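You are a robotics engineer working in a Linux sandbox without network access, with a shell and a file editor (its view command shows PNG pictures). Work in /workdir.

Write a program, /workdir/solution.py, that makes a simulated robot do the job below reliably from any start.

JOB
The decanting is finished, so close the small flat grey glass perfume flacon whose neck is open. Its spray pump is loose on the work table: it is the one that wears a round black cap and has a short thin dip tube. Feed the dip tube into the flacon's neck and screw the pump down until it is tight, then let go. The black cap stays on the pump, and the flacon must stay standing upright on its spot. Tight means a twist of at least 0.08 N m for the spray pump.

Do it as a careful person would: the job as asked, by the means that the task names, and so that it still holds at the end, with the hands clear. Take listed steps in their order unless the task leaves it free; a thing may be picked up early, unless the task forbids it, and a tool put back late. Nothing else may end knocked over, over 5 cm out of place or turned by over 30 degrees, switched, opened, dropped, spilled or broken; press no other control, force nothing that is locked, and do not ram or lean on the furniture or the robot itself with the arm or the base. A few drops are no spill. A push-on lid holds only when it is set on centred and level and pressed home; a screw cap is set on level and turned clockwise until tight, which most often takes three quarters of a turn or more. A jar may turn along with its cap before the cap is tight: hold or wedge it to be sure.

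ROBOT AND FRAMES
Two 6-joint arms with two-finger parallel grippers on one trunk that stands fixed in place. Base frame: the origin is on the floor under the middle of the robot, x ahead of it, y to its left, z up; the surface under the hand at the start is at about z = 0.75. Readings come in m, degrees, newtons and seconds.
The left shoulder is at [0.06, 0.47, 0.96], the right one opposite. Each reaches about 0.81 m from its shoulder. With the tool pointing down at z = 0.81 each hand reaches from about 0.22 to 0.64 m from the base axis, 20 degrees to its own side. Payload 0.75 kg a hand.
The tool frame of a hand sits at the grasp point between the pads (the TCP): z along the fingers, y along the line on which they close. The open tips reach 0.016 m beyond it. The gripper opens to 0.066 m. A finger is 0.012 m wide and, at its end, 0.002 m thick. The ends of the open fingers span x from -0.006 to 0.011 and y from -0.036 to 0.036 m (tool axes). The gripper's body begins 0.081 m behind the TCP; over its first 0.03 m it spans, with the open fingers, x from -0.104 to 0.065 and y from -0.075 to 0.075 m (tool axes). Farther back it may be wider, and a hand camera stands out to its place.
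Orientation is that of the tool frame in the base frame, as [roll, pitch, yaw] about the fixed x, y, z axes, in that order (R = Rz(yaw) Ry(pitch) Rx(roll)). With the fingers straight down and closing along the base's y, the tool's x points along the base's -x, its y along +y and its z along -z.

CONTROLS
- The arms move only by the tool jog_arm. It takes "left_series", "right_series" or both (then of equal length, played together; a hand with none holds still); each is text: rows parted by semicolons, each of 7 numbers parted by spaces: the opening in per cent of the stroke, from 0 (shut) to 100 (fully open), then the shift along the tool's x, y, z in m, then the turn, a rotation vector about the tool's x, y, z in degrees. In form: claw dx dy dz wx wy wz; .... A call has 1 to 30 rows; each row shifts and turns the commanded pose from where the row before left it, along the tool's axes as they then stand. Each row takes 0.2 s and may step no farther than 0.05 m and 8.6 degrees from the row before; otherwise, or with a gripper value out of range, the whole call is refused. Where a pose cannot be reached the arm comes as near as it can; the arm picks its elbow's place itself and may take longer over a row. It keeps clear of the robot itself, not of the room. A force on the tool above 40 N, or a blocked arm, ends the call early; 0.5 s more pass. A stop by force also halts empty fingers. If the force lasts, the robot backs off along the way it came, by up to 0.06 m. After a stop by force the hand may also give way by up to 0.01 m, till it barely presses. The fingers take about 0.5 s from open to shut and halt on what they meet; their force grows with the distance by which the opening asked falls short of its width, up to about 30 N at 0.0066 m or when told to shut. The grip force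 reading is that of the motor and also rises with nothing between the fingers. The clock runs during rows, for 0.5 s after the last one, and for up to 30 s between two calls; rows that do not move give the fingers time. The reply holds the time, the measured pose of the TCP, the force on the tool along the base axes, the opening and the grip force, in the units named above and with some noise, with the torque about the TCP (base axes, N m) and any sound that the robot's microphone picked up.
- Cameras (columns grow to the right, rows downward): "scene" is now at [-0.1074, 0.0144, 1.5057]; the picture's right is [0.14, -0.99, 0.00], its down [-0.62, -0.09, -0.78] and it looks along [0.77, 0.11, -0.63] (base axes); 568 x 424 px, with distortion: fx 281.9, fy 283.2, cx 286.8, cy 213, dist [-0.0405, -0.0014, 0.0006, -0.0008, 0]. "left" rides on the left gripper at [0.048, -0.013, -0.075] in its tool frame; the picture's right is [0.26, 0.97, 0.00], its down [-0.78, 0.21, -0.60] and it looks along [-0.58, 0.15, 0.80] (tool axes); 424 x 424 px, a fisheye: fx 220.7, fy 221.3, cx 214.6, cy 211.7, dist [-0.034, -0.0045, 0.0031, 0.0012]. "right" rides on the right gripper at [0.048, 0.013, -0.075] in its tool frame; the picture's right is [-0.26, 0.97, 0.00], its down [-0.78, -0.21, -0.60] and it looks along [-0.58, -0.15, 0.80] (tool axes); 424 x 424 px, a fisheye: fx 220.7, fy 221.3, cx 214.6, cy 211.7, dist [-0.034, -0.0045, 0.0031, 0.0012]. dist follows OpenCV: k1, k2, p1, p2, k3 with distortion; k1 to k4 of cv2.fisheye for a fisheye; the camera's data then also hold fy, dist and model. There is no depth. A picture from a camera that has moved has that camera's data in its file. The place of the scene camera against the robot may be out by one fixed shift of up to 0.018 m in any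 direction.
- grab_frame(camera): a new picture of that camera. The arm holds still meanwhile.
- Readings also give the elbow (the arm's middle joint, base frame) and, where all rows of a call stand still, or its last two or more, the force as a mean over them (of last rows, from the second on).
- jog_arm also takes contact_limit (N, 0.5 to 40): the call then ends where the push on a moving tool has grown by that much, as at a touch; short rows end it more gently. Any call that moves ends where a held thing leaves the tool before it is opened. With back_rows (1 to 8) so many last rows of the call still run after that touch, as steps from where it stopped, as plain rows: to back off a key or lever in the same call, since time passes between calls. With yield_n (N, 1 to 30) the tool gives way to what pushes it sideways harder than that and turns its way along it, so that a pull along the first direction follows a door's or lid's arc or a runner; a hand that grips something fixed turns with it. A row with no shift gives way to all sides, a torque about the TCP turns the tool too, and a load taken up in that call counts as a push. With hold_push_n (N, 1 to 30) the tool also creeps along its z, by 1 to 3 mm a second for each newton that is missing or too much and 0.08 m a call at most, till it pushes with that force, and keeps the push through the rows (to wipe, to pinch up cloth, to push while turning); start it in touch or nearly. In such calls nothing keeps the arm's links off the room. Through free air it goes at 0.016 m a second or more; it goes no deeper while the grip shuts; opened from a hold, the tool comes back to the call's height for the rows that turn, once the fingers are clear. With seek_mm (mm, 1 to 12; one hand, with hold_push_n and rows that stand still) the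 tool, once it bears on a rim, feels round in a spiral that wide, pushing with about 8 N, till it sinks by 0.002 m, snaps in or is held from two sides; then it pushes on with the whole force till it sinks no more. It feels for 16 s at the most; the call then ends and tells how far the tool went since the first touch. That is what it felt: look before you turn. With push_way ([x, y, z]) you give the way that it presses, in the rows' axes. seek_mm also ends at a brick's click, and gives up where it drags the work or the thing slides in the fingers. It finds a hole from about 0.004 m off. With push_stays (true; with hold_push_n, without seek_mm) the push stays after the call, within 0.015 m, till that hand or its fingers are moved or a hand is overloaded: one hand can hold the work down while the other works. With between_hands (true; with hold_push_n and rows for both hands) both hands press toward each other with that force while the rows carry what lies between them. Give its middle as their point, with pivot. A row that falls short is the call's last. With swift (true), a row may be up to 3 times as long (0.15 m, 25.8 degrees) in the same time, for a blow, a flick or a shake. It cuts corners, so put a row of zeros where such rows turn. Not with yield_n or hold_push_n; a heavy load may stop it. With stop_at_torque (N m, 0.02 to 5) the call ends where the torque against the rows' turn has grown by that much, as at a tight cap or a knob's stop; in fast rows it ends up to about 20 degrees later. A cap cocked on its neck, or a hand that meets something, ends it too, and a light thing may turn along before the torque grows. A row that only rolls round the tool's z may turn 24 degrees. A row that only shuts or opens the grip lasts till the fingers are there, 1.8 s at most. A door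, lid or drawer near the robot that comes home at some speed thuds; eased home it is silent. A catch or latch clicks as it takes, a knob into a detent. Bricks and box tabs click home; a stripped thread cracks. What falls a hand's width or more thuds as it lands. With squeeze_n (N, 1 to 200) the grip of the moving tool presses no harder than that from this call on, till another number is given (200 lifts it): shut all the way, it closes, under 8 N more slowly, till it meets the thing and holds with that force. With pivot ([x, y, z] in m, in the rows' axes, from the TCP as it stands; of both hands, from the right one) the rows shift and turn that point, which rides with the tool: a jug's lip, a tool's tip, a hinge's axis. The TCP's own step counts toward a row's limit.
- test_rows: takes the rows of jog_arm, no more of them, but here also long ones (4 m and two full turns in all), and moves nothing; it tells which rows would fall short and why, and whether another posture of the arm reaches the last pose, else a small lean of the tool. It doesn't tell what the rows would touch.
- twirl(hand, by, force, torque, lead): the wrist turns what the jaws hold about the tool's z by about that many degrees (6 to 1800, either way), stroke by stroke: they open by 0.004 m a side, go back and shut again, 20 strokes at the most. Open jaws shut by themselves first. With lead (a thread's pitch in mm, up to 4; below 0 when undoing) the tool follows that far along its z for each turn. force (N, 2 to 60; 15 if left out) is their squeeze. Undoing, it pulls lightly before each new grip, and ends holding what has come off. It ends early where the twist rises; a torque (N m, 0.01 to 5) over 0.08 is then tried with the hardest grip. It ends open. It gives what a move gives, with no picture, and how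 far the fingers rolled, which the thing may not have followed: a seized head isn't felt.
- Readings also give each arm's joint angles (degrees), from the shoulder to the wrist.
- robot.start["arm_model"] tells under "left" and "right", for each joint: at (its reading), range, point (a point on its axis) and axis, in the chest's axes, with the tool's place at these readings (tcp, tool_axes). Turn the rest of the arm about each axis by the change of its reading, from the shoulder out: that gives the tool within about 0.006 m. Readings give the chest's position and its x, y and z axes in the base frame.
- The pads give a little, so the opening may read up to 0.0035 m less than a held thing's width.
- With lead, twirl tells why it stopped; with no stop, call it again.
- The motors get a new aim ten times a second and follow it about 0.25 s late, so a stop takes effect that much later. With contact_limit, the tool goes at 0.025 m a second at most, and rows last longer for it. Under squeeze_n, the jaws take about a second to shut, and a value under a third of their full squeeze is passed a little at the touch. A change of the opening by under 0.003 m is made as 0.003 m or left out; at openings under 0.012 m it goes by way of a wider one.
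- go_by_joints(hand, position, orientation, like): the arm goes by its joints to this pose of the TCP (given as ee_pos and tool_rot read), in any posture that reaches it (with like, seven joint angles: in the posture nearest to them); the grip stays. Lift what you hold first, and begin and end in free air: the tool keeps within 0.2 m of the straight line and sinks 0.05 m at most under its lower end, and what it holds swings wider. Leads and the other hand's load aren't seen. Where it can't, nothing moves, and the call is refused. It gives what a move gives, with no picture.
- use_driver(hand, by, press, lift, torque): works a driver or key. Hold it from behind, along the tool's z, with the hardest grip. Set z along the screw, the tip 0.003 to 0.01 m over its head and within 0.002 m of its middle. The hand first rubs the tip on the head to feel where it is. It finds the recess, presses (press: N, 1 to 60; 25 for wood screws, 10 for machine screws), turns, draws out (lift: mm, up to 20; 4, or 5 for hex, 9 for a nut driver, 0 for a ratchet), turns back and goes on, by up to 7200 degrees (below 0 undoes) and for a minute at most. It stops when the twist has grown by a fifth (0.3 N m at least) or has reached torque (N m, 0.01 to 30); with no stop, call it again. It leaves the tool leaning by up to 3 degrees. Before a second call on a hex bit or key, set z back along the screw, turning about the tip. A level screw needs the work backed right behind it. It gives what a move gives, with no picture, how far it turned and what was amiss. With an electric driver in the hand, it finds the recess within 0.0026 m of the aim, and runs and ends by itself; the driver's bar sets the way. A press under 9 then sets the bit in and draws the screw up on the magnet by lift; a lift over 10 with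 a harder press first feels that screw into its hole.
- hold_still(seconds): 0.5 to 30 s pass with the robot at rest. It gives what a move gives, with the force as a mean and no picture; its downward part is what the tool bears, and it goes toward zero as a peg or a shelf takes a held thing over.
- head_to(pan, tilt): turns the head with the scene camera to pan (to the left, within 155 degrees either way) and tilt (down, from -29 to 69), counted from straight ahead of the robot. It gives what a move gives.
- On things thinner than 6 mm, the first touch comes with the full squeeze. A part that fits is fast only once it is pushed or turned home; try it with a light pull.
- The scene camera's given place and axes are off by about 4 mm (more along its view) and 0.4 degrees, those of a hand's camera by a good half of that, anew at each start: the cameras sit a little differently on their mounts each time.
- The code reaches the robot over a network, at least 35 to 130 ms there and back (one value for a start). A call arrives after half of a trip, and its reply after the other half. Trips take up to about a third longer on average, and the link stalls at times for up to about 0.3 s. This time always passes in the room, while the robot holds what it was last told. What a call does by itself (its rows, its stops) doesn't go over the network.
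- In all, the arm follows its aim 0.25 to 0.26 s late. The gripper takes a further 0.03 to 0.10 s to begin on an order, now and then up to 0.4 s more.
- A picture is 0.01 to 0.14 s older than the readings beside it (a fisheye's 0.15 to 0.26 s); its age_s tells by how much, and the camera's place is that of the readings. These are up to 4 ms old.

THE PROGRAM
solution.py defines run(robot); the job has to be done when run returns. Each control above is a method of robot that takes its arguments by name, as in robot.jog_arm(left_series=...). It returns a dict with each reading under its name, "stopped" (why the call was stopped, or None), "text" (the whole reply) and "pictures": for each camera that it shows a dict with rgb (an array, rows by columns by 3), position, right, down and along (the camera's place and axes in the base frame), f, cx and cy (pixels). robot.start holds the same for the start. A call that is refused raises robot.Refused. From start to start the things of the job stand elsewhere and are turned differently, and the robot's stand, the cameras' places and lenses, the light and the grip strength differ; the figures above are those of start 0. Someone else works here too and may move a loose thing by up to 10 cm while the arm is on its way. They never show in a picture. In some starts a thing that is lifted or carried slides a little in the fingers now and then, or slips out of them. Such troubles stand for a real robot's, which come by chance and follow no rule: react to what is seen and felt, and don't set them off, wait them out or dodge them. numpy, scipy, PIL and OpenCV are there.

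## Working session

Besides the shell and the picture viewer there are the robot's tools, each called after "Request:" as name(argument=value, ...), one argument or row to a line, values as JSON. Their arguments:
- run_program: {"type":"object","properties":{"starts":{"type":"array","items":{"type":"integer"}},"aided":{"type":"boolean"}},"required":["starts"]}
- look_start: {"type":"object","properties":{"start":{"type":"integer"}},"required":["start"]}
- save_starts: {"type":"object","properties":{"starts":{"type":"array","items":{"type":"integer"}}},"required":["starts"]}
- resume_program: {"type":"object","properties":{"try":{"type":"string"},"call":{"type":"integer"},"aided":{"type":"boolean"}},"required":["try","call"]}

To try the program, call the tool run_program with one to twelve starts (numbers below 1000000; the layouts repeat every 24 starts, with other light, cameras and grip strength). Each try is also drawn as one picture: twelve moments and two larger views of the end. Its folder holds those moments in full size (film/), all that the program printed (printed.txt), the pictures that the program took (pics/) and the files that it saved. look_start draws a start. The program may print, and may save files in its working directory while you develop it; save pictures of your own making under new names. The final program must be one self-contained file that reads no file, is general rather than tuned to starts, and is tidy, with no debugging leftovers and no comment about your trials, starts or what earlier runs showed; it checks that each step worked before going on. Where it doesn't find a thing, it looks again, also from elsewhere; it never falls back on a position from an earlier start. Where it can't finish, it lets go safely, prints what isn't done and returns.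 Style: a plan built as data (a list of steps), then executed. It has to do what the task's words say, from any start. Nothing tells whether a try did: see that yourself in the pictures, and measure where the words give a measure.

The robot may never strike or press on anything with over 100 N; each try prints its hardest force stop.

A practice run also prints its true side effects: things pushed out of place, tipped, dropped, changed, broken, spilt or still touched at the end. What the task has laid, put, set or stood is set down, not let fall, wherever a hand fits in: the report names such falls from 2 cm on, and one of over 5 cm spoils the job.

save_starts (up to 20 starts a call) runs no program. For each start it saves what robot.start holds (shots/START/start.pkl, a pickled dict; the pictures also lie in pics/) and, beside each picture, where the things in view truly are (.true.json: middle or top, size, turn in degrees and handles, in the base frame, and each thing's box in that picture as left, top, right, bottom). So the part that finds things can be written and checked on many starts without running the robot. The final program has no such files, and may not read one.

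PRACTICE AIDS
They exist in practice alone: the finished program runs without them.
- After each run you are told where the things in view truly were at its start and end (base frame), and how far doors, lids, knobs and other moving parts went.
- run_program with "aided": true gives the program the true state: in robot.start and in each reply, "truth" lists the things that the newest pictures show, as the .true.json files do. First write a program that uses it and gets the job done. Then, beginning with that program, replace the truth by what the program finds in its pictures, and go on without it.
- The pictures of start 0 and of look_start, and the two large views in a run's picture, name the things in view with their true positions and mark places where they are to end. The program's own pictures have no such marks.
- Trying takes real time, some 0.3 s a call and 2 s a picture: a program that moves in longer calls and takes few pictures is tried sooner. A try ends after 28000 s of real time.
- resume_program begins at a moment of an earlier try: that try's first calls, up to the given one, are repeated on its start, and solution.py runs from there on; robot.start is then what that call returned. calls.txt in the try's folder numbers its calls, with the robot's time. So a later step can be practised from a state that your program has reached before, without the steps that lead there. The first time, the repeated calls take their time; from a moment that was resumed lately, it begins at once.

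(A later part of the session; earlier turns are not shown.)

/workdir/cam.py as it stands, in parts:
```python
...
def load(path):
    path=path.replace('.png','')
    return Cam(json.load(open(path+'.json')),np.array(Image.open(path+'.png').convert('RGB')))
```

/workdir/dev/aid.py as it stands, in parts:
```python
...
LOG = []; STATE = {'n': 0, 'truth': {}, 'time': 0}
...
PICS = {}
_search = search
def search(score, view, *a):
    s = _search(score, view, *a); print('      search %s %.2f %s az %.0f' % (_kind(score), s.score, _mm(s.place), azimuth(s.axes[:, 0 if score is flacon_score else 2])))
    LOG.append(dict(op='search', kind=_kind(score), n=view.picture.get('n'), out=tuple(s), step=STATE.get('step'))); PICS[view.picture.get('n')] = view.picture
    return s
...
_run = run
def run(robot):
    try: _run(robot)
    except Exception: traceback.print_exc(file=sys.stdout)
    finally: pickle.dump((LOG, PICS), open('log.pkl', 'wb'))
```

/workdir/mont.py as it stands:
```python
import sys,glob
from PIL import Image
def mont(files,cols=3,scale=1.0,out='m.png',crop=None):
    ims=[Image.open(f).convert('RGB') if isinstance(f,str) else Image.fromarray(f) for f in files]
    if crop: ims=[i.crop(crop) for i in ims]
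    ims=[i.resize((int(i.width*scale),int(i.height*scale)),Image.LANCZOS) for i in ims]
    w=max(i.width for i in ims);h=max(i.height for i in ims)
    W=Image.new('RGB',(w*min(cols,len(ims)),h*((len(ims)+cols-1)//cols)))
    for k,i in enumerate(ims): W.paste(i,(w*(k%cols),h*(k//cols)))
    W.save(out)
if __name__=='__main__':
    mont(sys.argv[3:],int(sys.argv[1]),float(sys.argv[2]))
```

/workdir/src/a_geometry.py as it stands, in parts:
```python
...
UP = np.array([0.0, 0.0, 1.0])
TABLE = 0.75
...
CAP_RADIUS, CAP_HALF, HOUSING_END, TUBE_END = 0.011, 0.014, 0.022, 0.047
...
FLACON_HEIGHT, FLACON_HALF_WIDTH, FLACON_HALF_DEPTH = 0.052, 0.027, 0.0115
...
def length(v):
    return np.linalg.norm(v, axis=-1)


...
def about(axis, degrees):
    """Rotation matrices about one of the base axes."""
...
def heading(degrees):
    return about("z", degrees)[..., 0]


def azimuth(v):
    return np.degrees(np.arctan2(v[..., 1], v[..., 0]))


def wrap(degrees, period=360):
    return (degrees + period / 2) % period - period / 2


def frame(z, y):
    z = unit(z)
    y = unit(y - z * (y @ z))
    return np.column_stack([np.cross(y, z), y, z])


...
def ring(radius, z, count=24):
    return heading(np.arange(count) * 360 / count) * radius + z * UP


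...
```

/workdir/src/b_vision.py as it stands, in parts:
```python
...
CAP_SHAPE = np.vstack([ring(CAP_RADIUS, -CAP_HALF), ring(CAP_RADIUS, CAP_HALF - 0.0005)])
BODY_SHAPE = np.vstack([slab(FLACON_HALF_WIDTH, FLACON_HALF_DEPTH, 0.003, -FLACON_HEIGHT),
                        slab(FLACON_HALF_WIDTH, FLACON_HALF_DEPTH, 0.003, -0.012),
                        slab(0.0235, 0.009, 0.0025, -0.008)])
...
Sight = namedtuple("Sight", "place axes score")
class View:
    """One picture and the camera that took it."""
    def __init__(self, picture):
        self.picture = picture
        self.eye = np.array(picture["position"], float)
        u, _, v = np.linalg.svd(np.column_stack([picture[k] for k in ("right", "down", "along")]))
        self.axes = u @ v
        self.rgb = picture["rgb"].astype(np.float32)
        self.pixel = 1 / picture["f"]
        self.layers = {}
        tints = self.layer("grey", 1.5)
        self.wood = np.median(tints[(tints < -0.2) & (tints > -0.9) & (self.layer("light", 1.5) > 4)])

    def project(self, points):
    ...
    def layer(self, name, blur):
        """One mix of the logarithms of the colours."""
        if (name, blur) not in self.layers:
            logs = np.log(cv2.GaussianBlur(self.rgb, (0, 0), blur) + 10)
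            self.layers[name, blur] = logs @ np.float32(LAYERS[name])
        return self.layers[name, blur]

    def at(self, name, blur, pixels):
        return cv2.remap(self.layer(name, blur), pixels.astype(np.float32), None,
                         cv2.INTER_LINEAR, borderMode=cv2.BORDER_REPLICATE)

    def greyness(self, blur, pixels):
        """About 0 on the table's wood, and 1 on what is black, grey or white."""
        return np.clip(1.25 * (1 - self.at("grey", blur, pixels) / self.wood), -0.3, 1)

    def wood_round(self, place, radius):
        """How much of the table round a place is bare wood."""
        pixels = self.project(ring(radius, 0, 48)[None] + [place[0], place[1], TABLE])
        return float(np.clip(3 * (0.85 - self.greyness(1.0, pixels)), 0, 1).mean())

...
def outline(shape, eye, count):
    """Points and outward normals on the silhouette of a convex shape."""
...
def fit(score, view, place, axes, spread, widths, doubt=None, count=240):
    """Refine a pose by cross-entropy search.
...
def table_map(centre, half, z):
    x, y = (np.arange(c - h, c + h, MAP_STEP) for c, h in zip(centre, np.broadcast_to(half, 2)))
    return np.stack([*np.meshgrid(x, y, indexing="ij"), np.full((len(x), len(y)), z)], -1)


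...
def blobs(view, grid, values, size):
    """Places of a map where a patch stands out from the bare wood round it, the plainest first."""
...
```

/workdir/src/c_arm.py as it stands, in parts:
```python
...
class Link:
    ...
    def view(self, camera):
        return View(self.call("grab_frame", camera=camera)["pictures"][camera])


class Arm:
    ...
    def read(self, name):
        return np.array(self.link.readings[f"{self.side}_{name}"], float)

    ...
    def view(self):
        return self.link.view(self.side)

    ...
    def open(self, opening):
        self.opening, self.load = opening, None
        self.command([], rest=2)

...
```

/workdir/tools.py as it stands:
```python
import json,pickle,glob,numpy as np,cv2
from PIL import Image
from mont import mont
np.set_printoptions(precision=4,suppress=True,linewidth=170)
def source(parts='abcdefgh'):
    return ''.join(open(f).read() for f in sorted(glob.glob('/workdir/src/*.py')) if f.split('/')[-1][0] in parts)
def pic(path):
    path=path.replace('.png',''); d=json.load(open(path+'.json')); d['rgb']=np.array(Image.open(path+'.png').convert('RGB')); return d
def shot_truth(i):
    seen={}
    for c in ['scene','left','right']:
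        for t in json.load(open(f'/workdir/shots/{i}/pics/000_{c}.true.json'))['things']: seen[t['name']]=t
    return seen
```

```bash
cd /workdir; python - <<'E'
s=open('src/b_vision.py').read()
i=s.index('def search(')
s=s[:i]+'''def cap_is_loose(view, sight):
    """The share of a ring round the cap that is not dark: a fingertip has no such ring."""
    eye = (view.eye - sight.place) @ sight.axes
    points, normals = outline(CAP_SHAPE, eye, 48)
    pixels = view.project(sight.place + np.array([0.6 * points, points + 0.006 * normals]) @ sight.axes.T)
    inside, outside = view.at("red", 0.6, pixels)
    return float(np.mean(outside > np.median(inside) + 0.3))


def body_is_glass(view, sight):
    """The share of the flacon's silhouette that is grey but not dark."""
    points, _ = outline(BODY_SHAPE, (view.eye - sight.place) @ sight.axes, 48)
    inside = points.mean(0) + (points - points.mean(0)) * np.array([0.3, 0.6, 0.8])[:, None, None]
    return float(view.glass(view.project(sight.place + inside @ sight.axes.T)).mean())


def search(score, check, view, spots, poses, size, height_doubt):
    """The best fit of a thing that rests on the table at one of the spots, turned like one of the poses."""
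    found = [Sight(np.zeros(3), np.eye(3), 0.0)]
    for spot in spots:
        pixel = view.pixel * length(spot - view.eye)
        widths = [max(1.0, round(2 * w / pixel) / 2) for w in (0.003, 0.002, 0.001)]
        starts = [fit(score, view, spot, axes, (0.004, 0.004, 0, 0, 0, 12), widths[:1] * 3, count=60)
                  for axes in poses]
        for start in sorted(starts, key=lambda sight: -sight.score)[:2]:
            sight = fit(score, view, start.place, start.axes, (0.003, 0.003, height_doubt, 0, 0, 8),
                        np.repeat(widths, 3), (0.01, 0.01, height_doubt, 0, 0, 30), count=120)
            trust = min(1, 1.3 * view.wood_round(spot, size)) * min(1, 1.2 * check(view, sight) ** 2)
            found.append(sight._replace(score=sight.score * trust))
    return max(found, key=lambda sight: sight.score)


def search_pump(view, centre, half, height_doubt):
    grid = table_map(centre, half, TABLE + CAP_RADIUS)
    spots = blobs(view, grid, -view.at("red", 0.6, view.project(grid)), 0.02)
    poses = [frame(heading(a), UP) for a in range(0, 360, 30)]
    return search(pump_score, cap_is_loose, view, spots, poses, 0.035, height_doubt)


def search_flacon(view, centre, half, height_doubt):
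    grid = table_map(centre, np.add(half, 0.03), TABLE + FLACON_HEIGHT / 2)
    spots = blobs(view, grid, view.glass(view.project(grid)), 0.035) + UP * FLACON_HEIGHT / 2
    return search(flacon_score, body_is_glass, view, spots, about("z", range(0, 180, 30)), 0.05, height_doubt)
'''
s=s.replace('''        self.wood = np.median(tints[(tints < -0.2) & (tints > -0.9) & (self.layer("light", 1.5) > 4)])
''','''        wooden = (tints < -0.2) & (tints > -0.9) & (light > 4)
        self.wood, self.wood_light = np.median(tints[wooden]), np.median(light[wooden])
''').replace('''        tints = self.layer("grey", 1.5)
''','''        tints, light = self.layer("grey", 1.5), self.layer("light", 1.5)
''')
s=s.replace('''    def wood_round(''','''    def glass(self, pixels):
        """About 1 on what is grey without being dark."""
        bright = np.clip(4 * (self.at("light", 1.0, pixels) - self.wood_light + 0.75), 0, 1)
        return np.float32(np.clip(self.greyness(1.0, pixels) / 0.5, 0, 1) * bright)

    def wood_round(''')
open('src/b_vision.py','w').write(s)
s=open('dev/aid.py').read()
s=s.replace("def search(score, view, *a):\n    s = _search(score, view, *a)","def search(score, check, view, *a):\n    s = _search(score, check, view, *a)")
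s=s.replace("""def run(robot):
    try""","""def run(robot):
    out = sys.stdout; sys.stdout = open('debug.txt', 'w')
    try""").replace("    finally: pickle.dump((LOG, PICS), open('log.pkl', 'wb'))","""    finally:
        pickle.dump((LOG, PICS), open('log.pkl', 'wb')); sys.stdout.close(); sys.stdout = out
        print(''.join(open('debug.txt').readlines()[-1:])[:200])""")
open('dev/aid.py','w').write(s)
E
cat > t_search.py <<'E'
from tools import *
import sys
exec(source('ab'))
c=np.array([0.42,0]); h=np.array([0.23,0.32]); ims=[]
for f in sorted(sum([glob.glob(f'runs/{a}*/log.pkl') for a in sys.argv[1:]],[])):
    L,P=pickle.load(open(f,'rb')); Fl=[p['truth']['F'] for p in P.values() if 'F' in p['truth']][0]
    for n,p in P.items():
        v=View(p); T=p['truth']; hd=0.001 if p['cam']=='scene' else 0.005
        F=search_flacon(v,c,h,hd); C=search_pump(v,c,h,hd)
        print(f[5:16],n,p['cam'],'F' in T,'F %.2f'%F.score,((F.place-Fl[0]-UP*.026)*1000).round(0),'%.0f'%wrap(azimuth(F.axes[:,0])-Fl[1],180),'%.2f'%body_is_glass(v,F),'| C %.2f'%C.score,((C.place-T['C'][0])*1000).round(0) if 'C' in T else C.place)
        ims.append(p['rgb'])
mont(ims[:24],6,0.6)
E
python t_search.py 020
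```

```text
020_start25 4 scene True F 0.53 [ 5.  9. -0.] 6 1.00 | C 0.49 [ 0.5647 -0.1696  0.7609]
020_start25 6 left True F 0.53 [ -0. -11.  -2.] 4 1.00 | C 1.00 [-6.  3. -1.]
020_start25 9 left True F 0.41 [50. 53. -3.] -53 0.97 | C 1.23 [ -1. -10.   2.]
020_start26 4 scene True F 0.60 [ 1. -9. -0.] -0 0.95 | C 0.84 [0.4726 0.0121 0.7609]
020_start26 6 left True F 0.26 [  31. -142.   -0.] -71 0.92 | C 1.25 [ 0. -1. -4.]
020_start28 4 scene True F 0.51 [ 1.  2. -0.] -1 1.00 | C 0.44 [0.5227 0.0718 0.761 ]
020_start28 6 left True F 0.15 [ 10. 178.  -9.] 46 0.90 | C 1.19 [-0. -3.  2.]
020_start31 4 scene True F 0.45 [  87. -185.    1.] 59 1.00 | C 0.46 [ 0.6232 -0.1814  0.7609]
020_start31 6 left True F 0.20 [ -2. 128.  -8.] 71 0.94 | C 0.72 [ 5. -2. -3.]
020_start31 10 left True F 0.19 [-25. 129.   9.] 79 0.91 | C 1.41 [ 5. -2. -3.]
020_start31 12 left True F 0.22 [  3. 122.   4.] 58 0.95 | C 0.33 [ 20. -41.  -0.]
020_start31 16 left True F 0.35 [ 20. -13.   0.] 4 0.94 | C 0.15 [ 74. -28. -77.]
020_start31 29 left True F 0.25 [-126. -187.    5.] 1 0.86 | C 1.09 [-2. -4. -6.]
020_start31 32 right True F 0.25 [-101.  139.  -14.] -10 0.64 | C 1.11 [ 7.  3. 10.]
020_start31 34 right True F 0.31 [-102.  139.  -13.] -11 0.74 | C 0.82 [ 6.  4. 10.]
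020_start31 38 right True F 0.25 [-57.  49. -12.] -6 0.92 | C 0.98 [6. 0. 7.]
020_start31 41 right True F 0.11 [-117.  117.    5.] 89 0.54 | C 0.54 [-157. -158.   -6.]
020_start31 45 right True F 0.12 [-95. 130.   3.] 31 0.66 | C 0.15 [-170. -282.  -73.]
020_start31 48 right True F 0.09 [-113.  467.   -2.] -2 0.66 | C 0.01 [-236.  253. -116.]
```

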